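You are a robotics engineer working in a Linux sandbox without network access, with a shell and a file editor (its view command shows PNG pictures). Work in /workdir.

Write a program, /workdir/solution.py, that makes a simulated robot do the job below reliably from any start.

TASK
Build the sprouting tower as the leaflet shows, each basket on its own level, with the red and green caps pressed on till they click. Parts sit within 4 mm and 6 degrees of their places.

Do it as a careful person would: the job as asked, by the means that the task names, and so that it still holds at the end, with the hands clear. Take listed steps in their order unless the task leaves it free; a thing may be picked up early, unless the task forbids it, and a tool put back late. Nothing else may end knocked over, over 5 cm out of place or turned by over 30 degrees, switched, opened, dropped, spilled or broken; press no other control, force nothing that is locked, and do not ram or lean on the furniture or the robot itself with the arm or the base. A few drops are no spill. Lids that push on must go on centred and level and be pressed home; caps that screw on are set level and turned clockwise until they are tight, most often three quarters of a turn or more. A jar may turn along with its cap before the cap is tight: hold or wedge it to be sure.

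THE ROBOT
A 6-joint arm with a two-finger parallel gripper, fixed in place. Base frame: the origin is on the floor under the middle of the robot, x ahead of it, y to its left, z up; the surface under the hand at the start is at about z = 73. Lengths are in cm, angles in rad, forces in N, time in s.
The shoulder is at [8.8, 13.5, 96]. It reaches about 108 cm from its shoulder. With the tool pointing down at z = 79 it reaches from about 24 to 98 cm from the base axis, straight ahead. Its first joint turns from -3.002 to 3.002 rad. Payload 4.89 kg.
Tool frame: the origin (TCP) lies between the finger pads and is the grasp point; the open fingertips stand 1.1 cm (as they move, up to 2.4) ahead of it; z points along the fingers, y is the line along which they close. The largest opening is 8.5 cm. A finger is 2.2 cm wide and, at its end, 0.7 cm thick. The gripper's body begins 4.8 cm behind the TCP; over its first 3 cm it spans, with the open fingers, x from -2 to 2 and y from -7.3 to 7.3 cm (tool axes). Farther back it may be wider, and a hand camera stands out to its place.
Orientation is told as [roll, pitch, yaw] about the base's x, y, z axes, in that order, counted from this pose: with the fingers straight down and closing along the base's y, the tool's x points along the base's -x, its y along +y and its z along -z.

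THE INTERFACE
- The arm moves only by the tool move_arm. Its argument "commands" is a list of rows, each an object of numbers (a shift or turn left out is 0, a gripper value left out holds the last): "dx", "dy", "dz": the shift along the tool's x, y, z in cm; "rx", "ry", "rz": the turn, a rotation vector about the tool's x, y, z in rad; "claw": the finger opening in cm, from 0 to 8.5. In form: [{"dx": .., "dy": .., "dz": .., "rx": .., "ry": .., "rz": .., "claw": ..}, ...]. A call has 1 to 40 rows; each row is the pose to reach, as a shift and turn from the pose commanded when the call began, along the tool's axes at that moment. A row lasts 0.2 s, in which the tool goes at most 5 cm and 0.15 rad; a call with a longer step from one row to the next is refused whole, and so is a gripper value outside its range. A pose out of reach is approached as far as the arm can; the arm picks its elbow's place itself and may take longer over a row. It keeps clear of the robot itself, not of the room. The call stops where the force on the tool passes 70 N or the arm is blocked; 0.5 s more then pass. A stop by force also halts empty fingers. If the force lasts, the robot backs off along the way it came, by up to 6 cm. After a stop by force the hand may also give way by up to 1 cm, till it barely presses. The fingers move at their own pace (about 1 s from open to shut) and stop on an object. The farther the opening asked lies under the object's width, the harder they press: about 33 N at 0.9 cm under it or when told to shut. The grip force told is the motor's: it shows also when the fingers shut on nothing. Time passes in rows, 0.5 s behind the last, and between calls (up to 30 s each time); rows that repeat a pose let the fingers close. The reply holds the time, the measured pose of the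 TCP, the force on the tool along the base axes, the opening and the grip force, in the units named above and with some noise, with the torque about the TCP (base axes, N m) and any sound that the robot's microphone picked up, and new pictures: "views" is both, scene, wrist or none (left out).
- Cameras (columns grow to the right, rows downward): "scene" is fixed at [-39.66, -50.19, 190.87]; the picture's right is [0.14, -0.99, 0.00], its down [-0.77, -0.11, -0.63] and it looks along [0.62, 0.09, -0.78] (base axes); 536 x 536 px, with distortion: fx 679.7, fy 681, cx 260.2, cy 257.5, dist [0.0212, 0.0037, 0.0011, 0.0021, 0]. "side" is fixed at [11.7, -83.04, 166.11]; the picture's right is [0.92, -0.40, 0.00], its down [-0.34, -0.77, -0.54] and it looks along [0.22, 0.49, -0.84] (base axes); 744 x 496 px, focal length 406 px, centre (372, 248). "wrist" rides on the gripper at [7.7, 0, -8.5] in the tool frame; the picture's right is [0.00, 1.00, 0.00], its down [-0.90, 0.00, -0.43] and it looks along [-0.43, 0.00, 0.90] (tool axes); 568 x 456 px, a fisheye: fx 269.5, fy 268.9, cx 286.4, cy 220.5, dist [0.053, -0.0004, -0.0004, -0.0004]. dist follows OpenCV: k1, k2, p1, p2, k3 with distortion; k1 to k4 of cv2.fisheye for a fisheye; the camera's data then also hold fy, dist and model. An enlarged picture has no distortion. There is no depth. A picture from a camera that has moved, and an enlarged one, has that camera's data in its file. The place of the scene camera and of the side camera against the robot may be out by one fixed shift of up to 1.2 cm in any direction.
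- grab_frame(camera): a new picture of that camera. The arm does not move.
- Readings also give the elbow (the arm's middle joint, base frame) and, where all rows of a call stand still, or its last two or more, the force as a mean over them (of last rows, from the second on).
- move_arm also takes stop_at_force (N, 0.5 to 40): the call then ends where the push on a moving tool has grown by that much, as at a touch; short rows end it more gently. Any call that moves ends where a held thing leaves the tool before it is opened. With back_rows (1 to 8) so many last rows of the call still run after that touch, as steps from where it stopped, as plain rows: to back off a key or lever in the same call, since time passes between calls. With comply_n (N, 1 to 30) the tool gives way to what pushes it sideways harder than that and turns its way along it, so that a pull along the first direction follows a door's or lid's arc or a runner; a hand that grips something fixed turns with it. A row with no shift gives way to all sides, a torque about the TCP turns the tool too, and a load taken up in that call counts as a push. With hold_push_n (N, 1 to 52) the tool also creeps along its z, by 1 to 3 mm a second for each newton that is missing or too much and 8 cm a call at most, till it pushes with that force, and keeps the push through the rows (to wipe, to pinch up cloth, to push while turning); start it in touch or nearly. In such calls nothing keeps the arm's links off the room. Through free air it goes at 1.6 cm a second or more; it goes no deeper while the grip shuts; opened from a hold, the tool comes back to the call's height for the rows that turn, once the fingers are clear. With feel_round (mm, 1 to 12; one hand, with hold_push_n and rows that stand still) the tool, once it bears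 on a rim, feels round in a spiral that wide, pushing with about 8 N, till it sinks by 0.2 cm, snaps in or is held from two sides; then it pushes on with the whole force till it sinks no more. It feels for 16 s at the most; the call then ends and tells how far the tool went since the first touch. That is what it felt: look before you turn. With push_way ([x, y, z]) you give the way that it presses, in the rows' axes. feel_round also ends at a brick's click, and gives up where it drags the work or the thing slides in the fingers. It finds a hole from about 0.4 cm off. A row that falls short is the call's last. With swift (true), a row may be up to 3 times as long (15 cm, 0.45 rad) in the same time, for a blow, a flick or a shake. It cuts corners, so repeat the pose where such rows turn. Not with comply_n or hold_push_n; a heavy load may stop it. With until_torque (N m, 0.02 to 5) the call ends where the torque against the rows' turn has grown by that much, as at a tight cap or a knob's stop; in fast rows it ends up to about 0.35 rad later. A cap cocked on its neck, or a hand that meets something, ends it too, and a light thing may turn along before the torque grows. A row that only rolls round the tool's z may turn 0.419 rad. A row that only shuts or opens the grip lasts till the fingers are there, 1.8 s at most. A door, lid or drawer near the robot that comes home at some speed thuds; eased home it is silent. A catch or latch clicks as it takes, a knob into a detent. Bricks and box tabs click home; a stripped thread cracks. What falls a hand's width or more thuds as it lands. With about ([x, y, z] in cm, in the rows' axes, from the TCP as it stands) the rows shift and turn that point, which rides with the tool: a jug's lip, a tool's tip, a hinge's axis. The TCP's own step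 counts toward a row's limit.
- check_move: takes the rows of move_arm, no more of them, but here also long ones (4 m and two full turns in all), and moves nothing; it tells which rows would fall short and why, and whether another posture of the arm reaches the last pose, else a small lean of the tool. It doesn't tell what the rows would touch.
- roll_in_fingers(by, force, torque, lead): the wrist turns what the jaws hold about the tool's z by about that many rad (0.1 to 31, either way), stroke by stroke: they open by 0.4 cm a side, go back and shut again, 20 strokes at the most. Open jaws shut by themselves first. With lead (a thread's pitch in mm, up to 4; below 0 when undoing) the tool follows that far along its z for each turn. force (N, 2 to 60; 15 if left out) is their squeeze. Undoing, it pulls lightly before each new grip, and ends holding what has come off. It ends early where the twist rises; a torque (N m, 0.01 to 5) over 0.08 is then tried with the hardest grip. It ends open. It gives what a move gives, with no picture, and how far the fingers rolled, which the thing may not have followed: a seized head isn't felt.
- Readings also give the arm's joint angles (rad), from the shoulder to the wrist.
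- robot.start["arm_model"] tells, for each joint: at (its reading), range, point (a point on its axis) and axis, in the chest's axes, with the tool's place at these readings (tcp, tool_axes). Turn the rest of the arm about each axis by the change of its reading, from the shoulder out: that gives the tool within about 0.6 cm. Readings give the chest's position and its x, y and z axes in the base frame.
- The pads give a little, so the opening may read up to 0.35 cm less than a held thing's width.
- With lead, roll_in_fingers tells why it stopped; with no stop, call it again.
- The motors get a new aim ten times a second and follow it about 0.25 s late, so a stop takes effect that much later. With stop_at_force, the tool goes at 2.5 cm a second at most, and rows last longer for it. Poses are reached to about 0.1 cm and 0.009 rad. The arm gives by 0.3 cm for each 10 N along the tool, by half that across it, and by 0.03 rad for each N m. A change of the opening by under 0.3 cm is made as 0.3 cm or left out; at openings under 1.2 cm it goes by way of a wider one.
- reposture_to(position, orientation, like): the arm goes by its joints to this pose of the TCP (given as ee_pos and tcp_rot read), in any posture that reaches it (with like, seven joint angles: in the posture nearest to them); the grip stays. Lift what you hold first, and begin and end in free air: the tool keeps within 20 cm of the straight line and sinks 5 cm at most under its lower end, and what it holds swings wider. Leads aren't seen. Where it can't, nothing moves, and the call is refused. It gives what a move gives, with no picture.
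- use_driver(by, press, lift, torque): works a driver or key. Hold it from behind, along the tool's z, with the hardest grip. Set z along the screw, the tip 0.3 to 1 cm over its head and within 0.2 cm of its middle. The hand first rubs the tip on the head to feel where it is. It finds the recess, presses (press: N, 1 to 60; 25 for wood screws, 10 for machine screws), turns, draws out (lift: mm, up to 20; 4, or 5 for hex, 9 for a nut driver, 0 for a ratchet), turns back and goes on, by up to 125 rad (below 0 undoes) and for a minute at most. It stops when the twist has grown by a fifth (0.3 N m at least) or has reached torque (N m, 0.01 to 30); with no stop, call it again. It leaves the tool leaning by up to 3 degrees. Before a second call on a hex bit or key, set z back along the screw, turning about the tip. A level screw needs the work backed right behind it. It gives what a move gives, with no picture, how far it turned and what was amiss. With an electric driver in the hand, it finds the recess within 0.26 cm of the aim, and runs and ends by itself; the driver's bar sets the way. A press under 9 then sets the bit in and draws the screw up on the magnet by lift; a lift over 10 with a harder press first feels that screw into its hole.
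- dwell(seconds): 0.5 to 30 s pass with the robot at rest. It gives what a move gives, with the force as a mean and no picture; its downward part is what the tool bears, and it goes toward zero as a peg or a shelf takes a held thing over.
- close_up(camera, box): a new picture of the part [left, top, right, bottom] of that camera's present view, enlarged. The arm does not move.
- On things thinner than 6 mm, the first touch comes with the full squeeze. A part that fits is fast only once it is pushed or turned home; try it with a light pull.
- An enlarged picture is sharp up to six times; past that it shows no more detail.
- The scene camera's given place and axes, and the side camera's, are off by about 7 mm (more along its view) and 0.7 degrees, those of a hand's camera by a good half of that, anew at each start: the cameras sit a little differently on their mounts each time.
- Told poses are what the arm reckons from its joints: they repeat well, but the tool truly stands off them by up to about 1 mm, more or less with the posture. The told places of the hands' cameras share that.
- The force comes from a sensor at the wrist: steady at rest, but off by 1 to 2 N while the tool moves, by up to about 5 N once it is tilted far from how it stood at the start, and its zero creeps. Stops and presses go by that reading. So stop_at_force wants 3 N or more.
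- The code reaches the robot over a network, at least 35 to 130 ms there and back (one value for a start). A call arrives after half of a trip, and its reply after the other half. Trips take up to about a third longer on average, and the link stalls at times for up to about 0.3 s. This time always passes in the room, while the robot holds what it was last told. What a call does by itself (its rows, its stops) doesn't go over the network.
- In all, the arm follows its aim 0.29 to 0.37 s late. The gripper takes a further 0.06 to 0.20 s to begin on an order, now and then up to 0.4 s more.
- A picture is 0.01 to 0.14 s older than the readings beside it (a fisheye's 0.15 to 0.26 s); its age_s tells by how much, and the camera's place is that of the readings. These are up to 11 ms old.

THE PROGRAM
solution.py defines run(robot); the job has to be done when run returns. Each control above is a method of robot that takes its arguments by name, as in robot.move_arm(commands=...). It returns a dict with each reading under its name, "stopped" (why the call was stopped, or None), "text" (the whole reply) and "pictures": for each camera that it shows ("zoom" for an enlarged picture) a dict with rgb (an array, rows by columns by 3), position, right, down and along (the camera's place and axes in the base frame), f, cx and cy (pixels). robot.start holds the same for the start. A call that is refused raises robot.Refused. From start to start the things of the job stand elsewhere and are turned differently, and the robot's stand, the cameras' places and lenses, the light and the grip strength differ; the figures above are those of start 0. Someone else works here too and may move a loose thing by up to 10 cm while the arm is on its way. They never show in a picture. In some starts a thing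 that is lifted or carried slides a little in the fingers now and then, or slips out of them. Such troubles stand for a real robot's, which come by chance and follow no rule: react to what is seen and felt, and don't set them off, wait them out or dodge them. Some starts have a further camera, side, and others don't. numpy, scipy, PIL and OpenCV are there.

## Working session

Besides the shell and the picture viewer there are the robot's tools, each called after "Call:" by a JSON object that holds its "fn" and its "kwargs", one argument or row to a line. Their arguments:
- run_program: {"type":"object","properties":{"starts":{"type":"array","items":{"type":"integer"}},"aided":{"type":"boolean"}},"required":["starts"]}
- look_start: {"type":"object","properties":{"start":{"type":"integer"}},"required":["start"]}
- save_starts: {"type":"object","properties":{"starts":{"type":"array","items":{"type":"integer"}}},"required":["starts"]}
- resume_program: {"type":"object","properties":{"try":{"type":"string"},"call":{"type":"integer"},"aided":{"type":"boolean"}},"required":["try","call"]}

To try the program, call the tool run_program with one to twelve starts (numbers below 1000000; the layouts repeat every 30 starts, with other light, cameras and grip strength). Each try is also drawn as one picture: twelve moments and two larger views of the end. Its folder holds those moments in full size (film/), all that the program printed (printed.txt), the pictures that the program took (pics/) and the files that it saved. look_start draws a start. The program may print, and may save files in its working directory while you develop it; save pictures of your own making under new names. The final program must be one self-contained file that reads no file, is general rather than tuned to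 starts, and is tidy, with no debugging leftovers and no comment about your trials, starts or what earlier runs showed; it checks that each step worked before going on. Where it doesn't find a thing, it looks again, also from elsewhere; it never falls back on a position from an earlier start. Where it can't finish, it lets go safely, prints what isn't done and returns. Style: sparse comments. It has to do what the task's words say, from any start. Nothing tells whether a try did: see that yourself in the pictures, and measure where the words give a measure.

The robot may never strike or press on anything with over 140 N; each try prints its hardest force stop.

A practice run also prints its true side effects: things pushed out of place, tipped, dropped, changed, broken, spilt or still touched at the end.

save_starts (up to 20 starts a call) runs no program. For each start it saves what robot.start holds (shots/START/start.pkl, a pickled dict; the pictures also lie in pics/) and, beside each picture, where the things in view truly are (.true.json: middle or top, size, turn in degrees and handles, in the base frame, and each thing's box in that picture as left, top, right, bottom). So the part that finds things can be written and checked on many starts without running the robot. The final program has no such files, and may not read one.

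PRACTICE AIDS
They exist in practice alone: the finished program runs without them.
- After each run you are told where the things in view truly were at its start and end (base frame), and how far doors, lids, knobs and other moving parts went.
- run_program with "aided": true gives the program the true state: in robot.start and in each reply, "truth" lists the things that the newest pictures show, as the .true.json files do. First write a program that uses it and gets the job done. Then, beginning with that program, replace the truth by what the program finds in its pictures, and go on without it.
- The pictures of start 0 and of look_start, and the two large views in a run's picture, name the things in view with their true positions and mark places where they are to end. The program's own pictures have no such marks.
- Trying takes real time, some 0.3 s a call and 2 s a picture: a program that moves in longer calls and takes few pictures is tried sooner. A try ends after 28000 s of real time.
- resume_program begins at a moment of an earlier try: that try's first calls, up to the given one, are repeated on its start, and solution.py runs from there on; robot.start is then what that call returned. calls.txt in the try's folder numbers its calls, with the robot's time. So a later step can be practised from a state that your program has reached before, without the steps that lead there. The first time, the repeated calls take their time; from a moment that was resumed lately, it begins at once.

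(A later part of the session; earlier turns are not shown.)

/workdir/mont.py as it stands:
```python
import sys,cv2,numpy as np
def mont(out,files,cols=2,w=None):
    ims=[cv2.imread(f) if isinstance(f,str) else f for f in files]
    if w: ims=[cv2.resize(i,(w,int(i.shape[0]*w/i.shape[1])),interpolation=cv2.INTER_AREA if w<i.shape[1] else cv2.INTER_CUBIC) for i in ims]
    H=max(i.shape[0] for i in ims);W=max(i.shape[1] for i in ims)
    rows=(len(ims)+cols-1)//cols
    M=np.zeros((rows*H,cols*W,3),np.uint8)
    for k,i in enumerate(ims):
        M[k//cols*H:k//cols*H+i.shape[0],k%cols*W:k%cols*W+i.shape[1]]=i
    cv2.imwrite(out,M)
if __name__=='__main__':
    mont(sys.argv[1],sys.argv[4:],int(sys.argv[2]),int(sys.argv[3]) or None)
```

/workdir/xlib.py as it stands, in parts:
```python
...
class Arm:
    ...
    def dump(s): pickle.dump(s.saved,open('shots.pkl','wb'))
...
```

```bash
cd /workdir; ls runs/003_start0; head -30 runs/003_start0/printed.txt; python3 - <<'E'
import pickle,numpy as np,cv2
from mont import mont
np.set_printoptions(precision=4,suppress=True,linewidth=200)
S=pickle.load(open('runs/003_start0/shots.pkl','rb'))
for s in S:
    w=s['pic'];R=s['R']
    print(s['name'],R.T@(w['position']-s['p']),R.T@w['right'],R.T@w['along'])
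print({k:v for k,v in S[0]['pic'].items() if k!='rgb'});print({k:(v if k!='rgb' else v.shape) for k,v in S[0]['zoom'][0].items()})
print({k:v for k,v in S[-6]['pic'].items() if k!='rgb'});print({k:(v if k!='rgb' else v.shape) for k,v in S[-6]['zoom'][0].items()})
Z=[s['zoom'][0]['rgb'][...,::-1] for s in S if s['zoom']]
mont('tmp/a.png',Z[:12],4);mont('tmp/b.png',Z[12:],4)
E
```

```text
calls.txt
film
film.png
pics
printed.txt
shots.pkl
solution.py
go [ 55.95   3.2  107.54] err [0. 0. 0.] [0. 0. 0.] t 1.1 F [-0.1, 0.1, -0.1] w 8.53 0.0 None
go [ 43.836 -28.656  92.   ] err [-0.086 -0.014  0.02 ] [0.004 0.002 0.001] t 4.1 F [-0.1, 0.0, 0.2] w 8.53 0.0 None
go [ 43.836 -28.656  90.378] err [ 0.054  0.006 -0.038] [-0.004 -0.006  0.002] t 5.2 F [0.1, -0.5, 0.1] w 8.53 0.0 None
go [ 43.89 -28.65  92.  ] err [ 0.01 -0.02  0.  ] [0. 0. 0.] t 6.4 F [0.5, -0.1, 0.0] w 8.53 0.1 None
go [ 43.625 -32.867  92.   ] err [-0.015  0.047 -0.03 ] [-0.005  0.    -0.004] t 9.6 F [0.1, -0.2, 0.4] w 8.53 0.1 None
go [ 43.625 -32.867  90.378] err [-0.005 -0.083  0.002] [-0.     0.003  0.001] t 10.7 F [0.2, -0.2, -0.1] w 8.53 0.1 None
go [ 43.62 -32.95  92.  ] err [0.06 0.07 0.05] [0. 0. 0.] t 11.9 F [0.2, -0.4, -0.3] w 8.53 0.0 None
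go [ 46.512 -31.318  92.   ] err [-0.022 -0.012 -0.01 ] [ 0.003 -0.003  0.002] t 14.4 F [0.0, -0.6, 0.0] w 8.53 0.1 None
go [ 46.512 -31.318  90.769] err [-0.012 -0.002  0.031] [-0.005  0.008  0.001] t 15.6 F [-0.4, -0.8, 0.7] w 8.53 0.2 None
go [ 46.5  -31.32  90.8 ] err [ 0.01 -0.04 -0.04] [-0.007 -0.004 -0.005] t 18.6 F [0.4, -0.5, 0.1] w 8.53 0.0 None
go [ 46.51  -31.36   94.425] err [-0.03   0.02   0.015] [0. 0. 0.] t 19.9 F [-0.2, -0.7, -0.4] w 8.53 0.0 None
go [ 48.986 -32.994  94.425] err [ 0.014 -0.006 -0.005] [0.001 0.001 0.003] t 22.8 F [0.2, 0.7, -1.0] w 8.53 0.1 None
go [ 48.986 -32.994  94.425] err [0.014 0.004 0.015] [-0.005 -0.004 -0.   ] t 23.9 F [0.4, 0.5, -0.5] w 8.53 0.0 None
go [ 49.   -32.99  94.44] err [0.   0.   0.01] [0. 0. 0.] t 25.2 F [0.1, 0.5, -0.5] w 8.53 0.1 None
go [ 47.591 -28.516  92.   ] err [-0.061 -0.044  0.01 ] [-0.001  0.    -0.002] t 28.3 F [-0.2, -0.6, 0.2] w 8.53 0.0 None
go [ 47.591 -28.516  88.572] err [ 0.039  0.046 -0.032] [ 0.     0.    -0.004] t 29.4 F [-0.2, -0.4, 0.1] w 8.53 0.0 None
go [ 47.63 -28.47  92.  ] err [ 0.01 -0.01  0.01] [-0.001 -0.    -0.   ] t 30.7 F [0.1, -0.2, 0.0] w 8.53 0.1 None
go [ 45.383 -31.059  92.   ] err [-0.043 -0.011  0.03 ] [-0.003 -0.001  0.002] t 33.5 F [-0.5, -0.5, 0.0] w 8.53 0.1 None
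go [ 45.383 -31.059  90.733] err [ 0.047  0.009 -0.073] [-0.003 -0.001  0.002] t 34.6 F [-0.8, -0.7, -0.6] w 8.53 0.2 None
go [ 45.43 -31.05  92.  ] err [0.   0.03 0.03] [-0.002 -0.    -0.   ] t 35.9 F [-0.6, -0.5, -0.4] w 8.53 0.1 None
go [ 41.066 -26.323  92.   ] err [-0.056 -0.047  0.04 ] [-0.     0.006 -0.002] t 40.4 F [0.3, -0.4, 0.5] w 8.53 0.1 None
go [ 41.066 -26.323  89.047] err [0.024 0.043 0.023] [-0.002 -0.003 -0.   ] t 41.5 F [-0.7, -0.5, 0.5] w 8.53 0.1 None
time: 41.5
ee_pos: [41.09, -26.28, 89.07]
tcp_rot: [0.002, -0.253, -0.7]
force: [-0.7, -0.5, 0.5]
wrist_torque: [0.09, -0.08, 0.04]
width: 8.53
finger_force: 0.1
joint angles: [-0.997, -0.033, 0.0, 2.414, 2.621, 1.496, -0.288]
base [ 7.7098 -0.0202 -8.4066] [0.003 1.    0.002] [-0.4292 -0.0004  0.9033]
base [ 7.675   0.0037 -8.407 ] [ 0.0013  1.     -0.0005] [-0.4285  0.001   0.9035]
base [ 7.7636 -0.0227 -8.3878] [0.003  1.     0.0004] [-0.4308  0.001   0.9024]
base [ 7.7169 -0.0389 -8.3968] [0.0024 1.     0.0016] [-0.4304 -0.0005  0.9026]
base [ 7.7299 -0.0204 -8.38  ] [ 0.0012  1.     -0.0002] [-0.4313  0.0008  0.9022]
base [ 7.7316 -0.0398 -8.3951] [0.0028 1.     0.    ] [-0.4315  0.0011  0.9021]
base [ 7.7279 -0.0003 -8.3915] [0.0019 1.0001 0.0002] [-0.43    0.0007  0.9029]
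dish [ 7.7168 -0.0283 -8.4145] [0.0022 1.     0.0013] [-0.4298 -0.0002  0.903 ]
dish [ 7.7089 -0.0017 -8.4131] [ 0.0019  1.     -0.0005] [-0.4284  0.0012  0.9036]
dish [ 7.7274 -0.0228 -8.3848] [0.0013 1.     0.0008] [-0.431  -0.0001  0.9023]
long [ 7.7001 -0.0319 -8.391 ] [ 0.0023  1.     -0.0011] [-0.4296  0.0021  0.903 ]
long [ 7.7072 -0.04   -8.3999] [0.0031 1.     0.0008] [-0.4307  0.0008  0.9025]
short [ 7.7244 -0.0245 -8.4044] [ 0.0013  1.     -0.0004] [-0.4298  0.0011  0.903 ]
short [ 7.6861 -0.0074 -8.3866] [ 0.0024  1.     -0.002 ] [-0.4302  0.0028  0.9028]
wheatgrass [ 7.7135 -0.014  -8.4056] [0.0032 1.0001 0.0002] [-0.4298  0.0013  0.9029]
wheatgrass [ 7.6978 -0.0111 -8.4117] [0.0032 1.     0.002 ] [-0.4314 -0.0004  0.9022]
cabbage [ 7.7163 -0.0062 -8.424 ] [0.0022 1.     0.0005] [-0.4295  0.0004  0.903 ]
cabbage [ 7.703  -0.0352 -8.3861] [0.002  1.     0.0006] [-0.4312  0.0004  0.9023]
grain [ 7.7482  0.0009 -8.4281] [0.0027 1.     0.0004] [-0.4307  0.0007  0.9025]
grain [ 7.6979 -0.038  -8.3924] [0.0018 1.     0.0016] [-0.4313 -0.0006  0.9023]
dome [ 7.71   -0.0271 -8.3796] [0.0027 0.9999 0.0003] [-0.4304  0.0009  0.9025]
dome [ 7.7329 -0.026  -8.3802] [0.0019 1.     0.0009] [-0.4319  0.0002  0.902 ]
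siphon [ 7.7332 -0.0189 -8.387 ] [0.0027 1.     0.0011] [-0.4308  0.0002  0.9025]
siphon [ 7.7116 -0.0378 -8.4059] [0.0014 1.     0.001 ] [-0.4303 -0.0004  0.9027]
post cap [ 7.7084 -0.0074 -8.3697] [0.0019 1.     0.0007] [-0.4305  0.0002  0.9027]
post cap [ 7.6972 -0.0429 -8.4023] [0.0015 1.     0.0014] [-0.4302 -0.0006  0.9028]
grip6 [ 7.6957 -0.0195 -8.4046] [0.003  1.     0.0009] [-0.4302  0.0003  0.9027]
grip4 [ 7.6957 -0.0195 -8.4046] [0.003  1.     0.0009] [-0.4302  0.0003  0.9027]
grip2 [ 7.6957 -0.0195 -8.4046] [0.003  1.     0.0009] [-0.4302  0.0003  0.9027]
grip1 [ 7.6957 -0.0195 -8.4046] [0.003  1.     0.0009] [-0.4302  0.0003  0.9027]
grip0 [ 7.6957 -0.0195 -8.4046] [0.003  1.     0.0009] [-0.4302  0.0003  0.9027]
{'position': array([ 37.93, -23.68,  98.7 ]), 'right': array([0.6435, 0.7655, 0.002 ]), 'down': array([ 0.6888, -0.5802,  0.4346]), 'along': array([ 0.3339, -0.2782, -0.9007]), 'f': 269.5, 'cx': 286.4, 'cy': 220.5, 'fy': 268.9, 'dist': array([ 0.053 , -0.0004, -0.0004, -0.0004]), 'model': 'fisheye', 'age_s': 0.23}
{'position': array([ 37.93, -23.69,  98.7 ]), 'right': array([0.6435, 0.7655, 0.002 ]), 'down': array([ 0.6888, -0.5802,  0.4347]), 'along': array([ 0.3339, -0.2783, -0.9006]), 'f': 492.9, 'cx': 285.9, 'cy': 285.0, 'age_s': 0.233, 'rgb': (568, 568, 3)}
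{'position': array([ 10.27, -60.47,  96.53]), 'right': array([ 0.9101, -0.4144,  0.0039]), 'down': array([-0.4142, -0.9092,  0.0438]), 'along': array([-0.0145, -0.0414, -0.9991]), 'f': 269.5, 'cx': 286.4, 'cy': 220.5, 'fy': 268.9, 'dist': array([ 0.053 , -0.0004, -0.0004, -0.0004]), 'model': 'fisheye', 'age_s': 0.231}
{'position': array([ 10.27, -60.46,  96.53]), 'right': array([ 0.9101, -0.4145,  0.0039]), 'down': array([-0.4143, -0.9091,  0.0439]), 'along': array([-0.0146, -0.0415, -0.9991]), 'f': 1520.9, 'cx': 289.0, 'cy': 286.6, 'age_s': 0.235, 'rgb': (568, 568, 3)}
```

View /workdir/tmp/a.png

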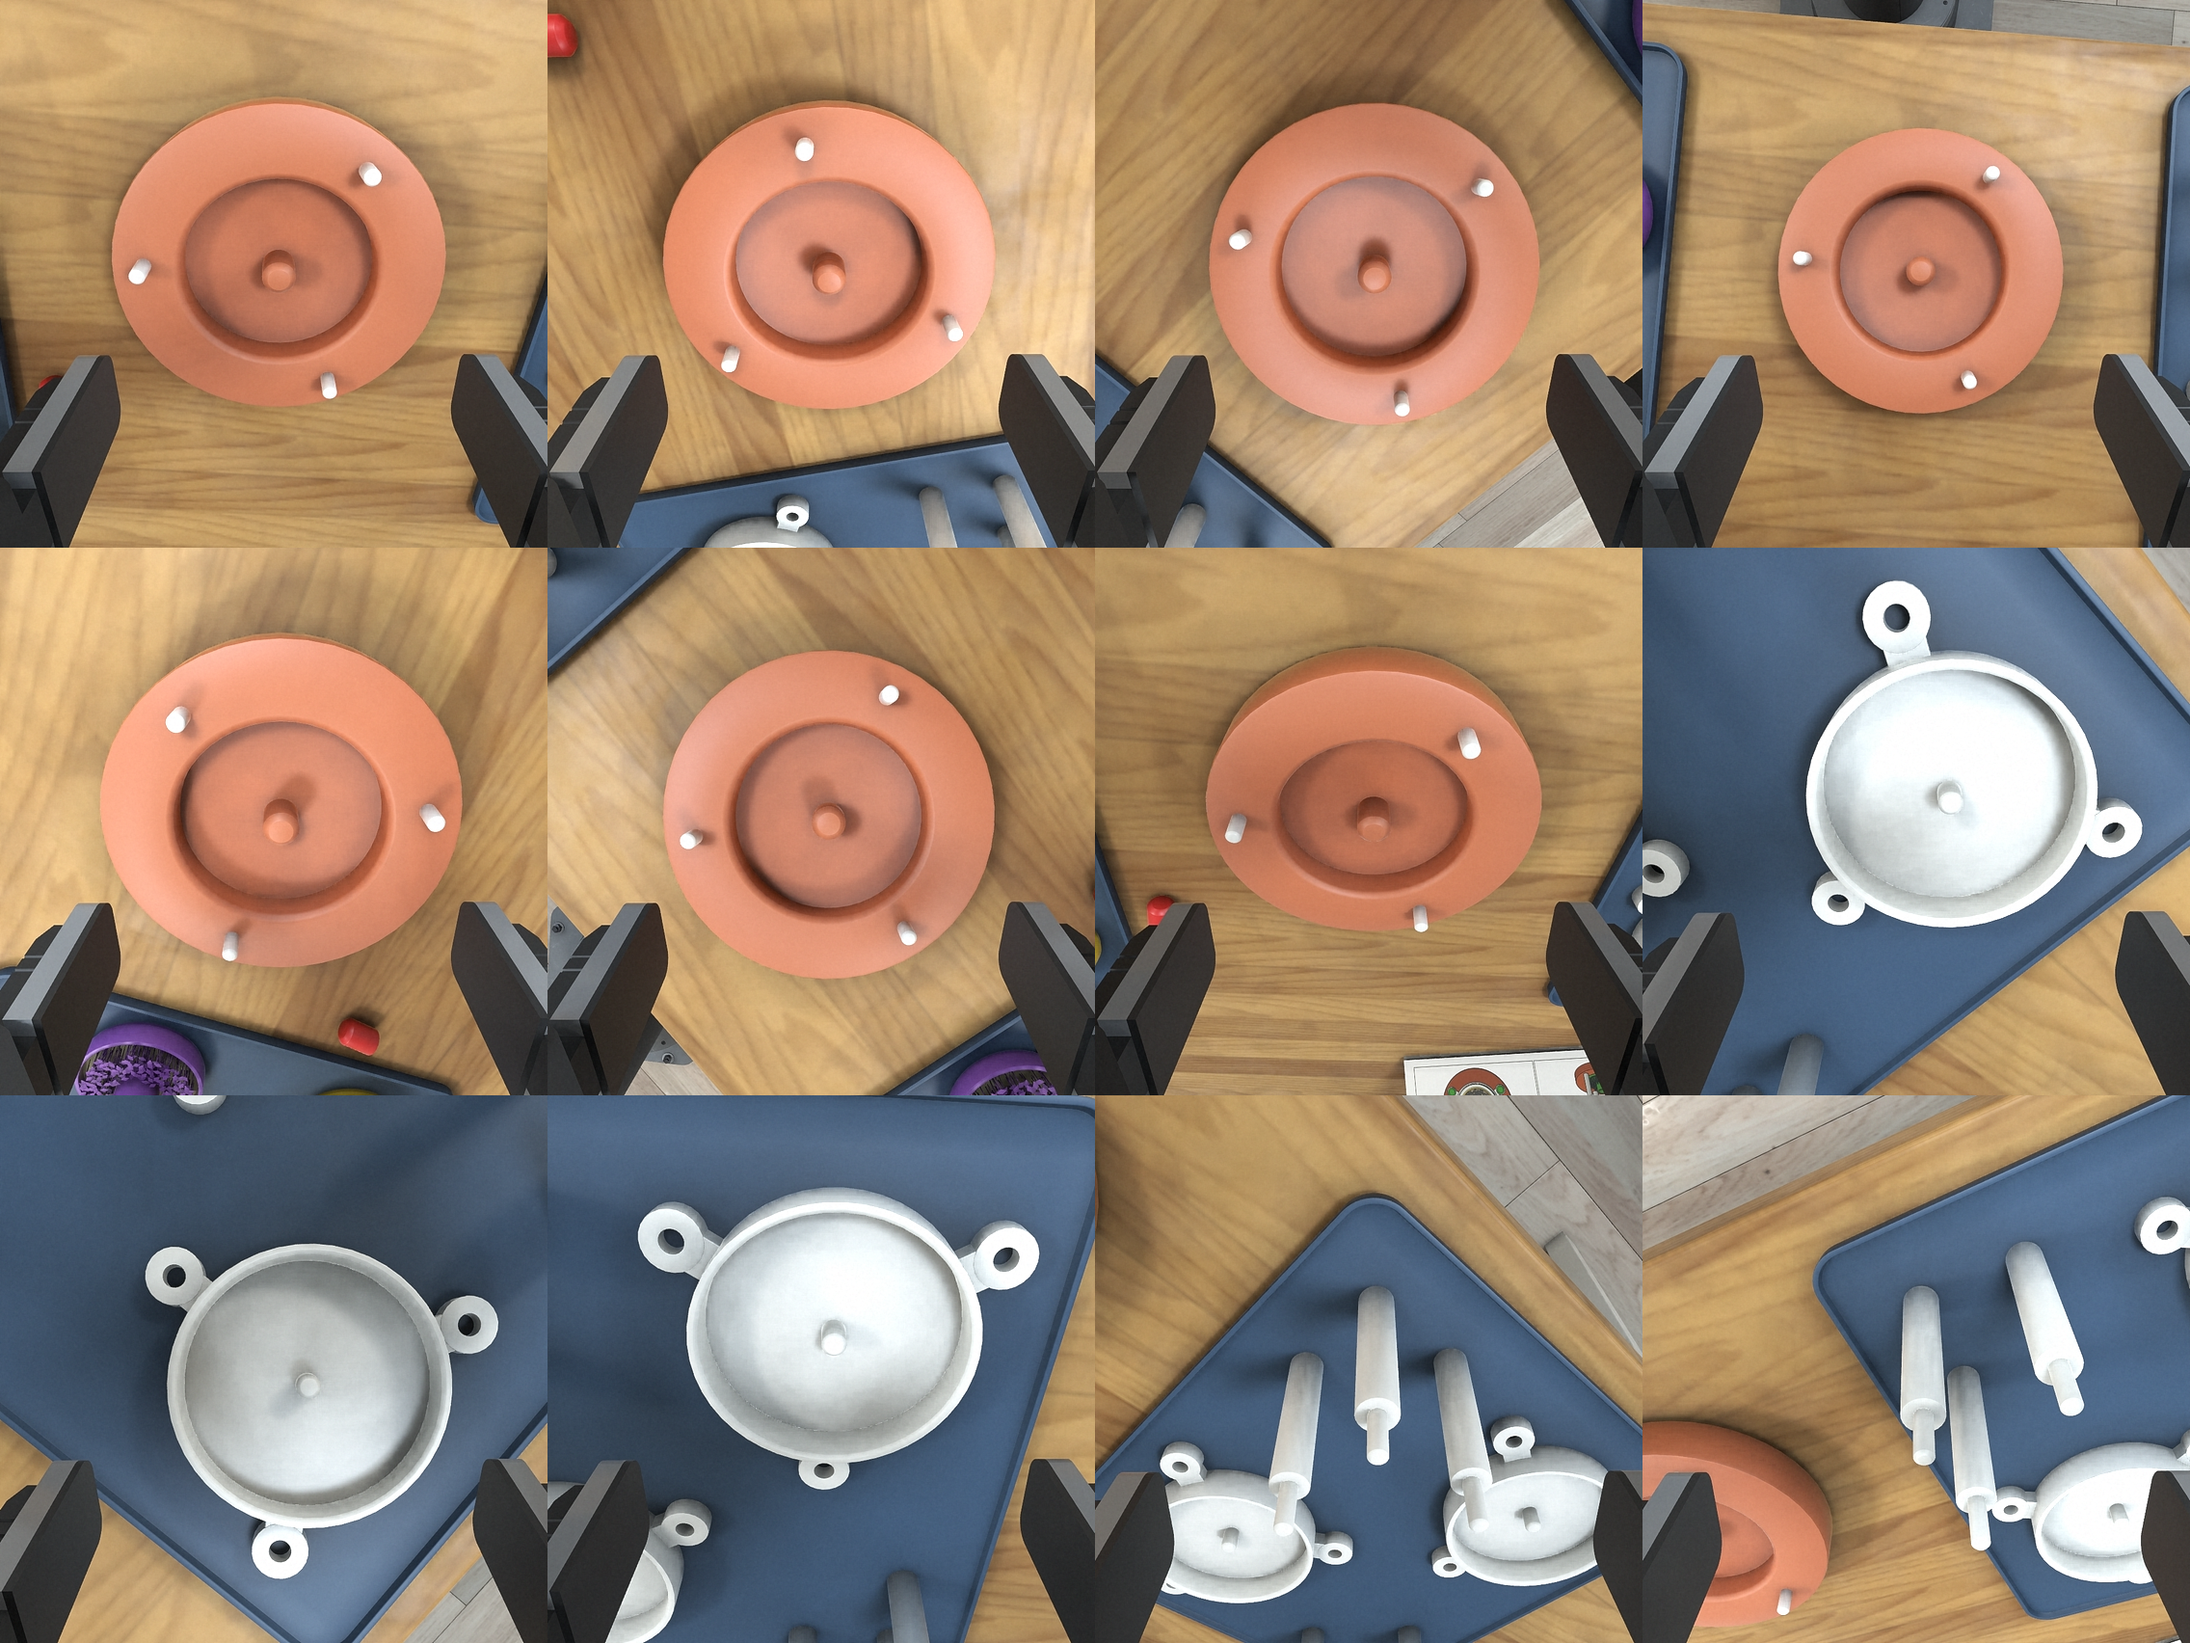

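View /workdir/tmp/b.png

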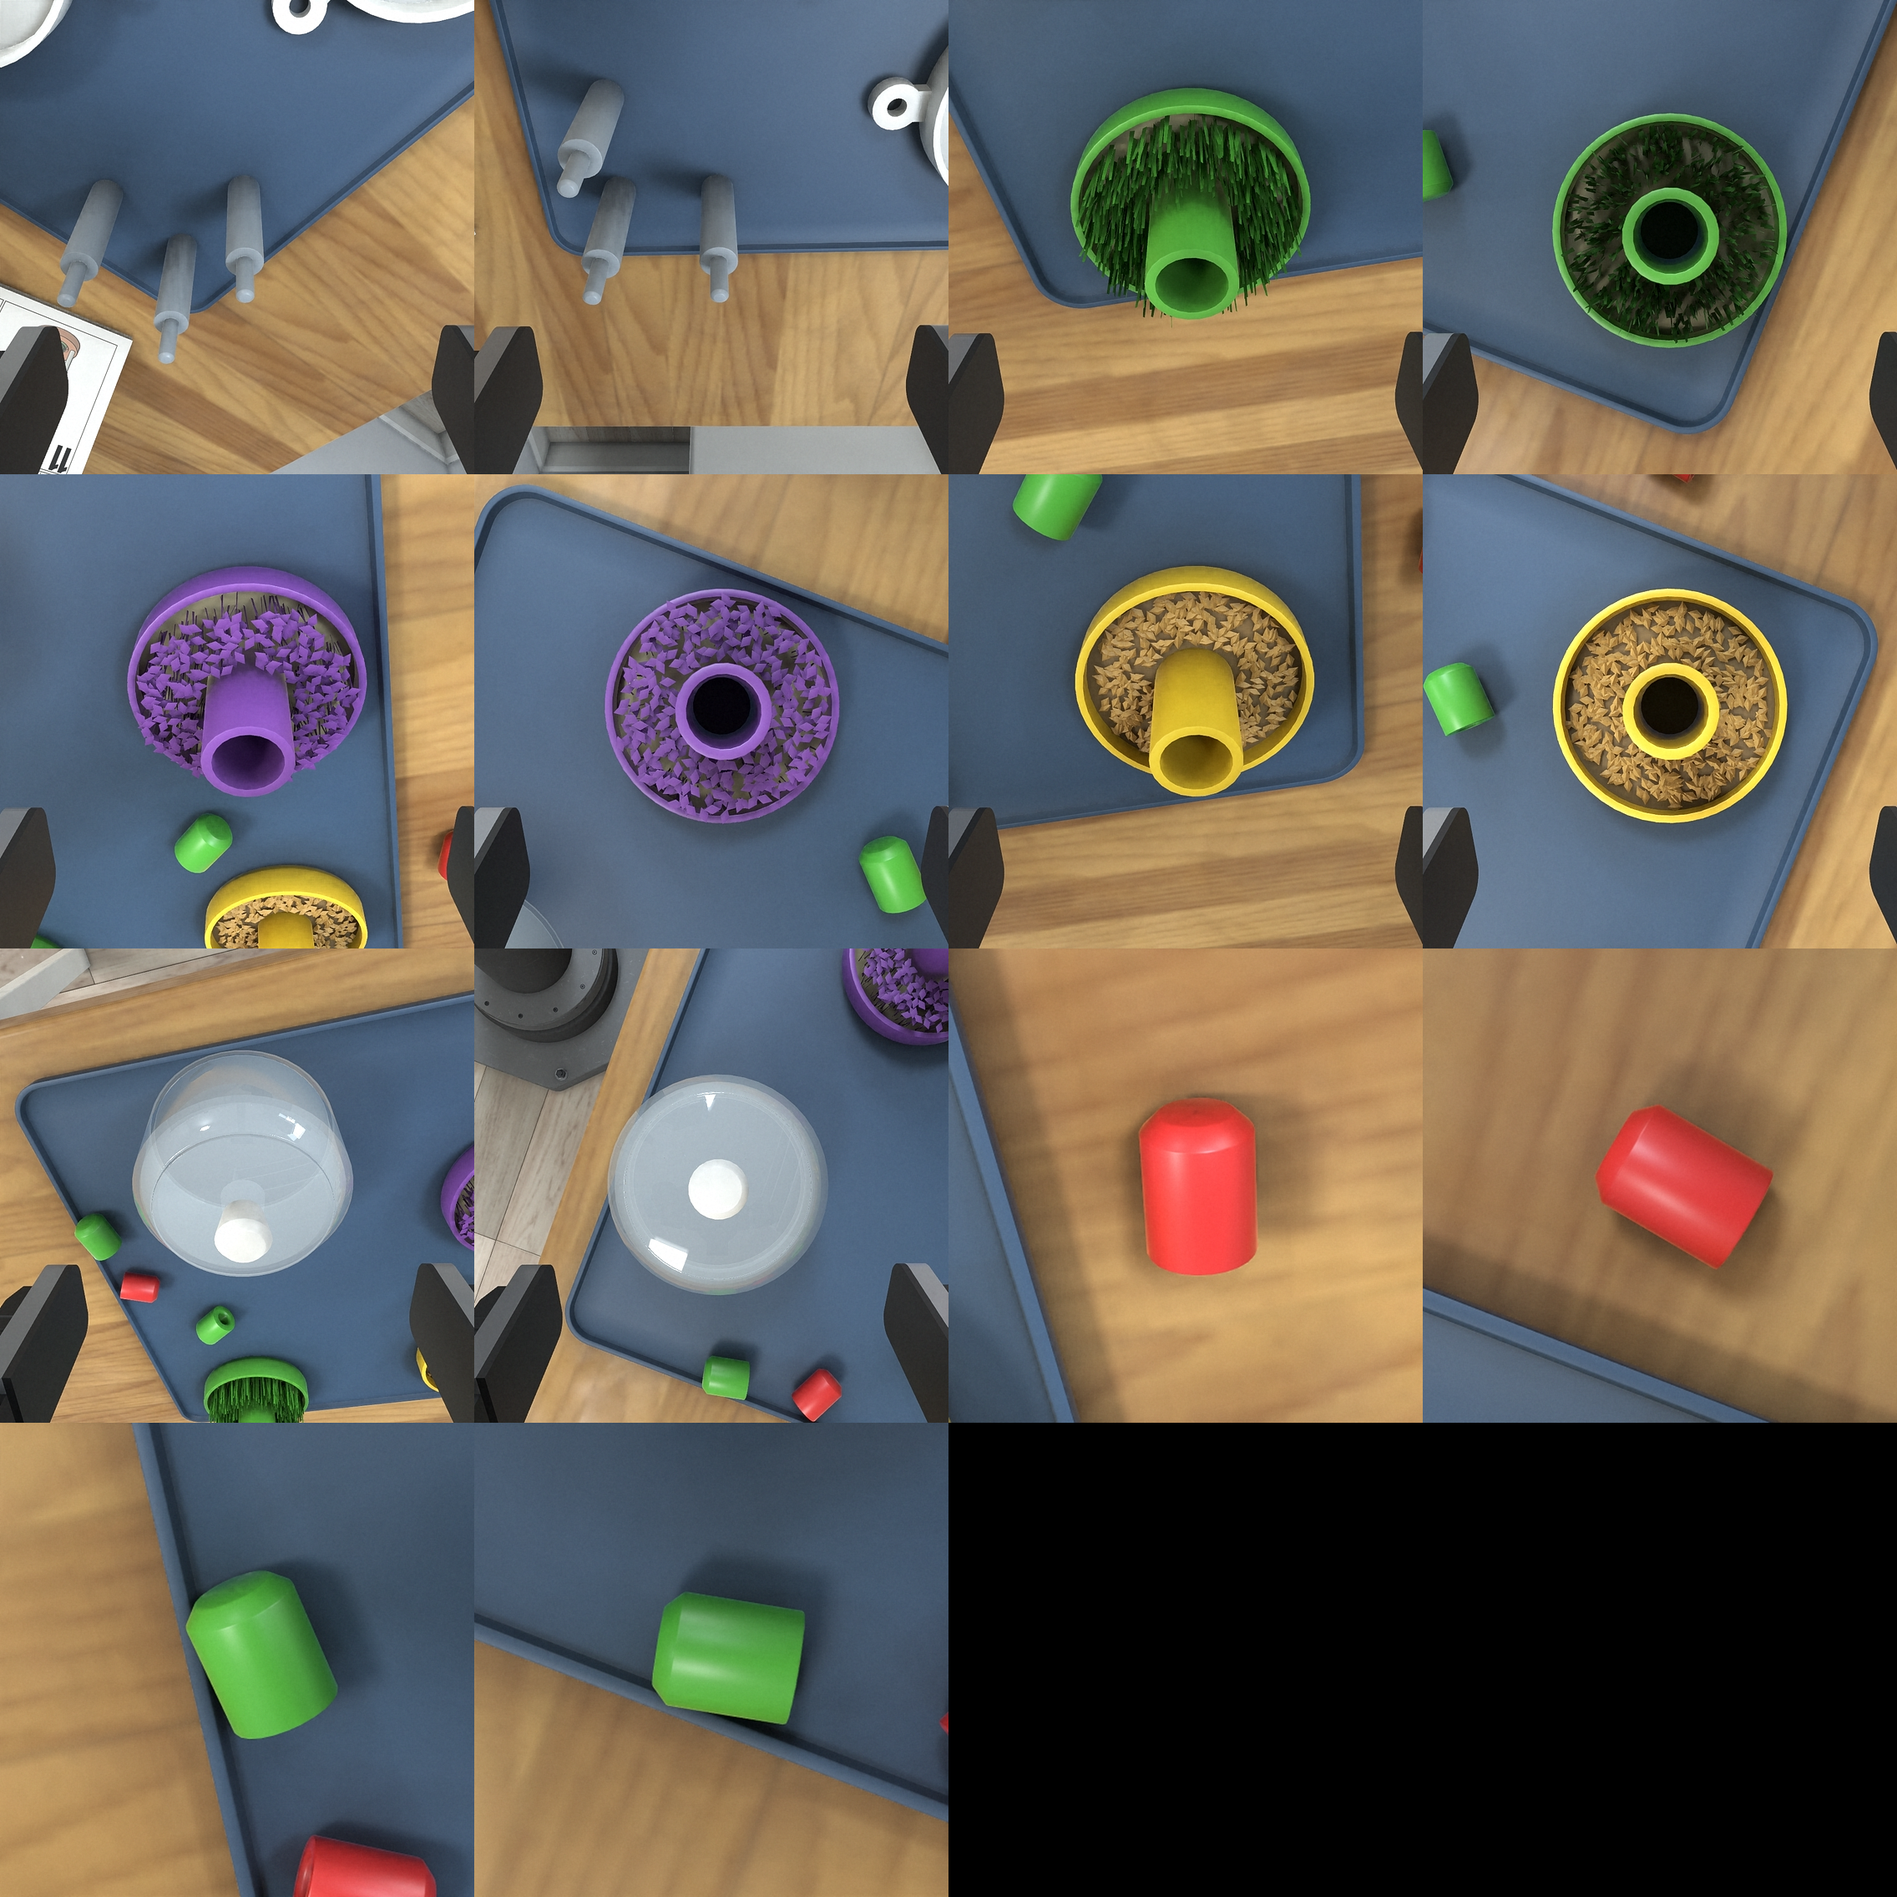

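```bash
mkdir -p /workdir/src; cd /workdir; cat > src/a_geom.py <<'E'
"""Builds the sprouting tower. Lengths are in cm, angles in rad, forces in N."""
import itertools

import cv2
import numpy as np
from scipy import ndimage
from scipy.spatial.transform import Rotation

UP = np.array([0.0, 0.0, 1.0])
DOWN = np.diag([-1.0, 1.0, -1.0])


# ---------------------------------------------------------------- poses

def turn(vector):
    return Rotation.from_rotvec(vector).as_matrix()


def turn_of(matrix):
    return Rotation.from_matrix(matrix).as_rotvec()


def unit(v):
    v = np.asarray(v, float)
    return v / np.maximum(np.linalg.norm(v, axis=-1, keepdims=True), 1e-9)


def wrap(angle, period=2 * np.pi):
    return (angle + period / 2) % period - period / 2


def heading(angle):
    return np.array([np.cos(angle), np.sin(angle), 0.0])


def bearing(v):
    return float(np.arctan2(v[1], v[0]))


def apart(a, b):
    return float(np.hypot(a[0] - b[0], a[1] - b[1]))


def swing(a, b):
    """The shortest turn that takes direction a to direction b."""
    axis = np.cross(a, b)
    return turn(unit(axis) * np.arctan2(np.linalg.norm(axis), np.dot(a, b)))


def hand_axes(yaw, tilt=0.0):
    """Tool axes; a tilt above 0 points the fingers along the yaw and lowers the camera."""
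    return turn(UP * yaw) @ turn([0, -tilt, 0]) @ DOWN


class Pose:
    def __init__(self, p=(0, 0, 0), R=None):
        self.p = np.array(p, float)
        self.R = np.eye(3) if R is None else R

    def __matmul__(self, other):
        return Pose(self.p + self.R @ other.p, self.R @ other.R)

    def __call__(self, points):
        return np.asarray(points, float) @ self.R.T + self.p

    def local(self, points):
        return (np.asarray(points, float) - self.p) @ self.R

    def inverse(self):
        return Pose(-self.R.T @ self.p, self.R.T)

    def shifted(self, by):
        return Pose(self.p + by, self.R)

    def raised(self, by):
        return Pose(self.p + UP * by, self.R)

    def nudged(self, twist):
        """Shifted and turned along its own axes."""
        return self @ Pose(twist[:3], turn(twist[3:]))

    @property
    def axis(self):
        return self.R[:, 2]

    @property
    def lean(self):
        return float(np.arccos(np.clip(self.R[2, 2], -1, 1)))

    @property
    def yaw(self):
        return bearing(self.R[:, 0])


def upright(x, y, z, yaw=0.0):
    return Pose((x, y, z), turn(UP * yaw))


E
cat > proto.py <<'E'
exec(open('/workdir/src/a_geom.py').read())
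import pickle
np.set_printoptions(precision=3,suppress=True,linewidth=200)
class View:
    def __init__(s,pic,mount=None):
        s.pic=pic
        u,_,vt=np.linalg.svd(np.column_stack([pic['right'],pic['down'],pic['along']]))
        s.told=Pose(pic['position'],u@vt); s.pose=s.told@(mount or Pose())
        s.img=cv2.GaussianBlur(pic['rgb'].astype(np.float32),(0,0),0.7)
    def pix(s,P,pose=None):
        q=(pose or s.pose).local(P); p=s.pic
        assert p.get('model') is None
        return q[:,:2]/q[:,2:]*p['f']+[p['cx']-.5,p['cy']-.5]
def segs(shape):
    return np.array([(x,y,*a,*b) for x,y,pr in shape for a,b in zip(pr,pr[1:])],float)
def hidden(S,P,eye):
    d=eye-P
    ox=P[:,0,None]-S[:,0]; oy=P[:,1,None]-S[:,1]; oz=P[:,2,None]-S[:,3]
    dx,dy,dz=d[:,0,None],d[:,1,None],d[:,2,None]
    h=S[:,5]-S[:,3]; flat=np.abs(h)<1e-6; k=(S[:,4]-S[:,2])/np.where(flat,1,h)
    with np.errstate(all='ignore'):
        t=-oz/dz; r=np.hypot(ox+t*dx,oy+t*dy)
        hit=flat&(t>0)&(t<1)&((r-S[:,2])*(r-S[:,4])<0)
        r0=S[:,2]+k*oz
        a=dx*dx+dy*dy-(k*dz)**2; b=ox*dx+oy*dy-r0*k*dz; c=ox*ox+oy*oy-r0*r0
        root=np.sqrt(b*b-a*c)
        for t in((-b-root)/a,(-b+root)/a):
            z=oz+t*dz
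            hit|=~flat&(t>0)&(t<1)&(z*(z-h)<0)
    return hit.any(1)
def samples(shape,eye,step,creases):
    out=[];i=0
    for x,y,pr in shape:
        pr=np.array(pr,float);d=np.diff(pr,axis=0);n=unit(np.c_[d[:,1],-d[:,0]])
        rho=np.hypot(eye[0]-x,eye[1]-y);pc=np.arctan2(eye[1]-y,eye[0]-x)
        for j in range(len(d)):
            r,z=pr[j]
            if j and r>0 and d[j-1,0]*d[j,1]-d[j-1,1]*d[j,0]>0:
                m=int(np.clip(2*np.pi*r/step,24,120));ph=np.arange(m)*2*np.pi/m
                e=np.c_[rho*np.cos(ph-pc)-r,np.full(m,eye[2]-z)]
                f0,f1=e@n[j-1]>0,e@n[j]>0
                keep=(f0!=f1)|(f0&f1&creases)
                nn=unit(n[j-1]+n[j])
                for p,cr in zip(ph[keep],(f0&f1)[keep]): out.append((i+j,0,p,*nn,1,cr))
            if n[j,0]>.3:
                c=(r+d[j,0]/d[j,1]*(eye[2]-z))/rho
                if abs(c)<1:
                    m=int(np.hypot(*d[j])/step)
                    for sg in(-1,1):
                        for u in (np.arange(m)+.5)/max(m,1): out.append((i+j,u,pc+sg*np.arccos(c),*n[j],0,0))
        i+=len(d)
    return np.array(out)
def points(S,sm):
    s=S[sm[:,0].astype(int)];u=sm[:,1];c,n=np.cos(sm[:,2]),np.sin(sm[:,2])
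    r=s[:,2]+u*(s[:,4]-s[:,2]);z=s[:,3]+u*(s[:,5]-s[:,3])
    P=np.c_[s[:,0]+r*c,s[:,1]+r*n,z]
    N=np.c_[sm[:,3]*c,sm[:,3]*n,sm[:,4]]
    T=np.where(sm[:,5:6]>0,np.c_[-n,c,0*c],unit(np.c_[(s[:,4]-s[:,2])*c,(s[:,4]-s[:,2])*n,s[:,5]-s[:,3]]))
    return P,N,T
def search(v,uv,nr,L):
    s=np.arange(-L-1,L+1.01,.5);t=np.c_[-nr[:,1],nr[:,0]]
    prof=0
    for k in(-1.5,0,1.5):
        g=(uv[:,None]+s[None,:,None]*nr[:,None]+k*t[:,None]).astype(np.float32)
        prof=prof+cv2.remap(v.img,g[...,0],g[...,1],cv2.INTER_LINEAR,borderMode=cv2.BORDER_REPLICATE)/3
    g=np.linalg.norm(prof[:,2:]-prof[:,:-2],axis=2);s=s[1:-1]
    pk=(g[:,1:-1]>=g[:,2:])&(g[:,1:-1]>g[:,:-2])
    sc=np.where(pk,np.minimum(g[:,1:-1],40)*np.exp(-.5*(s[1:-1]/(.7*L))**2),0)
    j=sc.argmax(1)+1;i=np.arange(len(j));a,b,c=g[i,j-1],g[i,j],g[i,j+1]
    off=s[j]+.5*.5*(a-c)/np.minimum(a-2*b+c,-1e-6)
    return off,np.where(sc.max(1)>0,b,0)
def multi(views,build,x0,sig,Ls=(12,8,5,3,2,2),creases=False,step=.15,draw=None,thr=3):
    # build(x)->(shape,pose,mount)
    keys=list(x0);x=np.array([x0[k] for k in keys],float);xp=x.copy();sg=np.array([sig.get(k,1.) for k in keys])
    B=lambda x:build(dict(zip(keys,x)))
    for L in Ls:
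        shape,pose,mount=B(x);S=segs(shape);obs=[]
        for v in views:
            cam=v.told@mount;eye=pose.local(cam.p);sm=samples(shape,eye,step,creases)
            P,N,T=points(S,sm);ok=~hidden(S,P+.02*N,eye)
            uv=v.pix(pose(P),cam);ok&=(uv>5).all(1)&(uv<v.img.shape[0]-5).all(1)
            t=unit(v.pix(pose(P+.01*T),cam)-uv);nr=np.c_[-t[:,1],t[:,0]]
            sm,uv,nr=sm[ok],uv[ok],nr[ok];off,g=search(v,uv,nr,L)
            obs.append((v,sm,uv+off[:,None]*nr,nr,g))
        def res(x):
            shape,pose,mount=B(x);S=segs(shape)
            return np.concatenate([((v.pix(pose(points(S,sm)[0]),v.told@mount)-m)*nr).sum(1) for v,sm,m,nr,g in obs])
        G=np.concatenate([o[4] for o in obs]);w0=np.clip((G-thr)/15,0,1)
        for it in range(4):
            r=res(x);J=np.array([(res(x+np.eye(len(x))[k]*1e-4)-r)/1e-4 for k in range(len(x))]).T
            w=w0/(1+(r/(L/4))**2)
            H=J.T@(J*w[:,None])+np.diag(1/sg**2);x=x-np.linalg.solve(H,J.T@(w*r)+(x-xp)/sg**2)
    r=res(x);print('rms',np.sqrt((w*r*r).sum()/w.sum()),'inl',np.mean((abs(r)<1)&(w0>0)))
    sd=np.sqrt(np.diag(np.linalg.inv(H)))
    print('  '.join(f'{k}={a:.4f}({b:.3f})' for k,a,b in zip(keys,x,sd)))
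    if draw:
        from mont import mont
        ims=[];shape,pose,mount=B(x);S=segs(shape)
        for v,sm,m,nr,g in obs:
            im=cv2.resize(v.pic['rgb'][...,::-1],None,fx=2,fy=2,interpolation=cv2.INTER_CUBIC)
            uv=v.pix(pose(points(S,sm)[0]),v.told@mount);rr=abs(((uv-m)*nr).sum(1))
            for (a,b),e,gg in zip(uv,rr,g): cv2.circle(im,(int(2*a+1),int(2*b+1)),1,(255,0,0) if e<1 and gg>thr else (0,0,255),-1)
            ims.append(im)
        mont(draw,ims[:2],2)
    return dict(zip(keys,x))
E
cat > m1.py <<'E'
from proto import *
S=pickle.load(open('runs/003_start0/shots.pkl','rb'))
V=lambda n:[View(s['zoom'][0]) for s in S if s['name']==n]
def base(d):
    sh=[(0,0,[(0,0),(d['R'],0),(d['R'],d['h']),(d['rw'],d['h']),(d['rw'],d['hw']),(0,d['hw'])])]
    for k in range(3):
        a=k*2*np.pi/3
        sh.append((d['a']*np.cos(a),d['a']*np.sin(a),[(d['rp'],d['h']),(d['rp'],d['hp']-d['c']),(d['rp']-d['c'],d['hp']),(0,d['hp'])]))
    return sh
def build(d):
    d=dict(d,R=8.8)
    return base(d),upright(d['x'],d['y'],73+d['z'],d['yaw']),Pose().nudged(np.array([d['m%d'%i] for i in range(6)]))
x=dict(x=46.5,y=-30.9,z=0,yaw=np.radians(13),h=3,rw=5.1,hw=1.5,a=7.1,rp=.4,hp=4.7,c=.1,**{'m%d'%i:0 for i in range(6)})
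for yaw in (13,43,73,103):
    x['yaw']=np.radians(yaw)
    multi(V('base'),build,x,dict(z=.001,hw=.01,c=.01,h=.001,rw=.001,a=.001,rp=.001,hp=.001),Ls=(20,14,10,8,5,3,2),draw='tmp/a%d.png'%yaw)
E
python3 m1.py
```

```text
rms 0.41630643250589966 inl 0.5340848094471283
x=46.4827(0.003)  y=-30.9503(0.003)  z=0.0002(0.001)  yaw=0.2597(0.008)  h=3.0002(0.001)  rw=5.1000(0.001)  hw=1.5000(0.010)  a=7.1000(0.001)  rp=0.4000(0.001)  hp=4.7000(0.001)  c=0.1017(0.010)  m0=-0.3889(0.043)  m1=0.1590(0.047)  m2=-0.0224(0.008)  m3=0.0011(0.002)  m4=0.0038(0.002)  m5=-0.0112(0.004)
rms 0.4182638043972741 inl 0.5294748124330118
x=46.4831(0.003)  y=-30.9513(0.003)  z=0.0002(0.001)  yaw=0.6262(0.008)  h=3.0002(0.001)  rw=5.1000(0.001)  hw=1.5000(0.010)  a=7.1000(0.001)  rp=0.4000(0.001)  hp=4.7000(0.001)  c=0.1002(0.009)  m0=-0.3762(0.043)  m1=0.1505(0.047)  m2=-0.0223(0.008)  m3=0.0008(0.002)  m4=0.0034(0.002)  m5=-0.0120(0.004)
rms 0.42195468841115596 inl 0.5251605995717344
x=46.4822(0.003)  y=-30.9508(0.003)  z=0.0002(0.001)  yaw=1.2055(0.015)  h=3.0002(0.001)  rw=5.1000(0.001)  hw=1.5000(0.010)  a=7.1000(0.001)  rp=0.4000(0.001)  hp=4.7000(0.001)  c=0.0985(0.010)  m0=-0.3835(0.044)  m1=0.1717(0.047)  m2=-0.0208(0.008)  m3=0.0016(0.002)  m4=0.0036(0.002)  m5=-0.0112(0.004)
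rms 0.4074940100721261 inl 0.8266666666666667
x=46.4779(0.002)  y=-30.9459(0.002)  z=0.0003(0.001)  yaw=1.8175(0.003)  h=3.0003(0.001)  rw=5.1000(0.001)  hw=1.5000(0.010)  a=7.1002(0.001)  rp=0.3998(0.001)  hp=4.7000(0.001)  c=0.1043(0.008)  m0=-0.3644(0.030)  m1=0.2054(0.026)  m2=-0.0365(0.007)  m3=0.0024(0.001)  m4=0.0028(0.001)  m5=-0.0065(0.003)
```

```bash
cd /workdir; sed -i '/^for yaw in/,$d' m1.py; cat >> m1.py <<'E'
x['yaw']=np.radians(103)
if __name__=='__main__':
  x=multi(V('base'),build,x,dict(z=.001,hw=.01,c=.01,h=.001,rw=.001,a=.001,rp=.001,hp=.001),Ls=(20,14,10,8,5,3,2))
  x=multi(V('base'),build,x,dict(z=.001,c=.05),Ls=(8,5,3,3,2,2),draw='tmp/a.png',creases=True,step=.1)
  pickle.dump(x,open('tmp/cal0.pkl','wb'))
E
python3 m1.py
```

```text
rms 0.4074940100721261 inl 0.8266666666666667
x=46.4779(0.002)  y=-30.9459(0.002)  z=0.0003(0.001)  yaw=1.8175(0.003)  h=3.0003(0.001)  rw=5.1000(0.001)  hw=1.5000(0.010)  a=7.1002(0.001)  rp=0.3998(0.001)  hp=4.7000(0.001)  c=0.1043(0.008)  m0=-0.3644(0.030)  m1=0.2054(0.026)  m2=-0.0365(0.007)  m3=0.0024(0.001)  m4=0.0028(0.001)  m5=-0.0065(0.003)
rms 0.39035599285373385 inl 0.8744577006507592
x=46.4730(0.002)  y=-30.9440(0.002)  z=0.0004(0.001)  yaw=1.8144(0.002)  h=3.1522(0.010)  rw=5.2757(0.003)  hw=1.5000(1.000)  a=7.1376(0.003)  rp=0.4000(0.002)  hp=4.6631(0.012)  c=0.0026(0.003)  m0=-0.3577(0.022)  m1=0.1939(0.021)  m2=-0.2053(0.010)  m3=0.0010(0.001)  m4=0.0027(0.001)  m5=-0.0030(0.002)
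```

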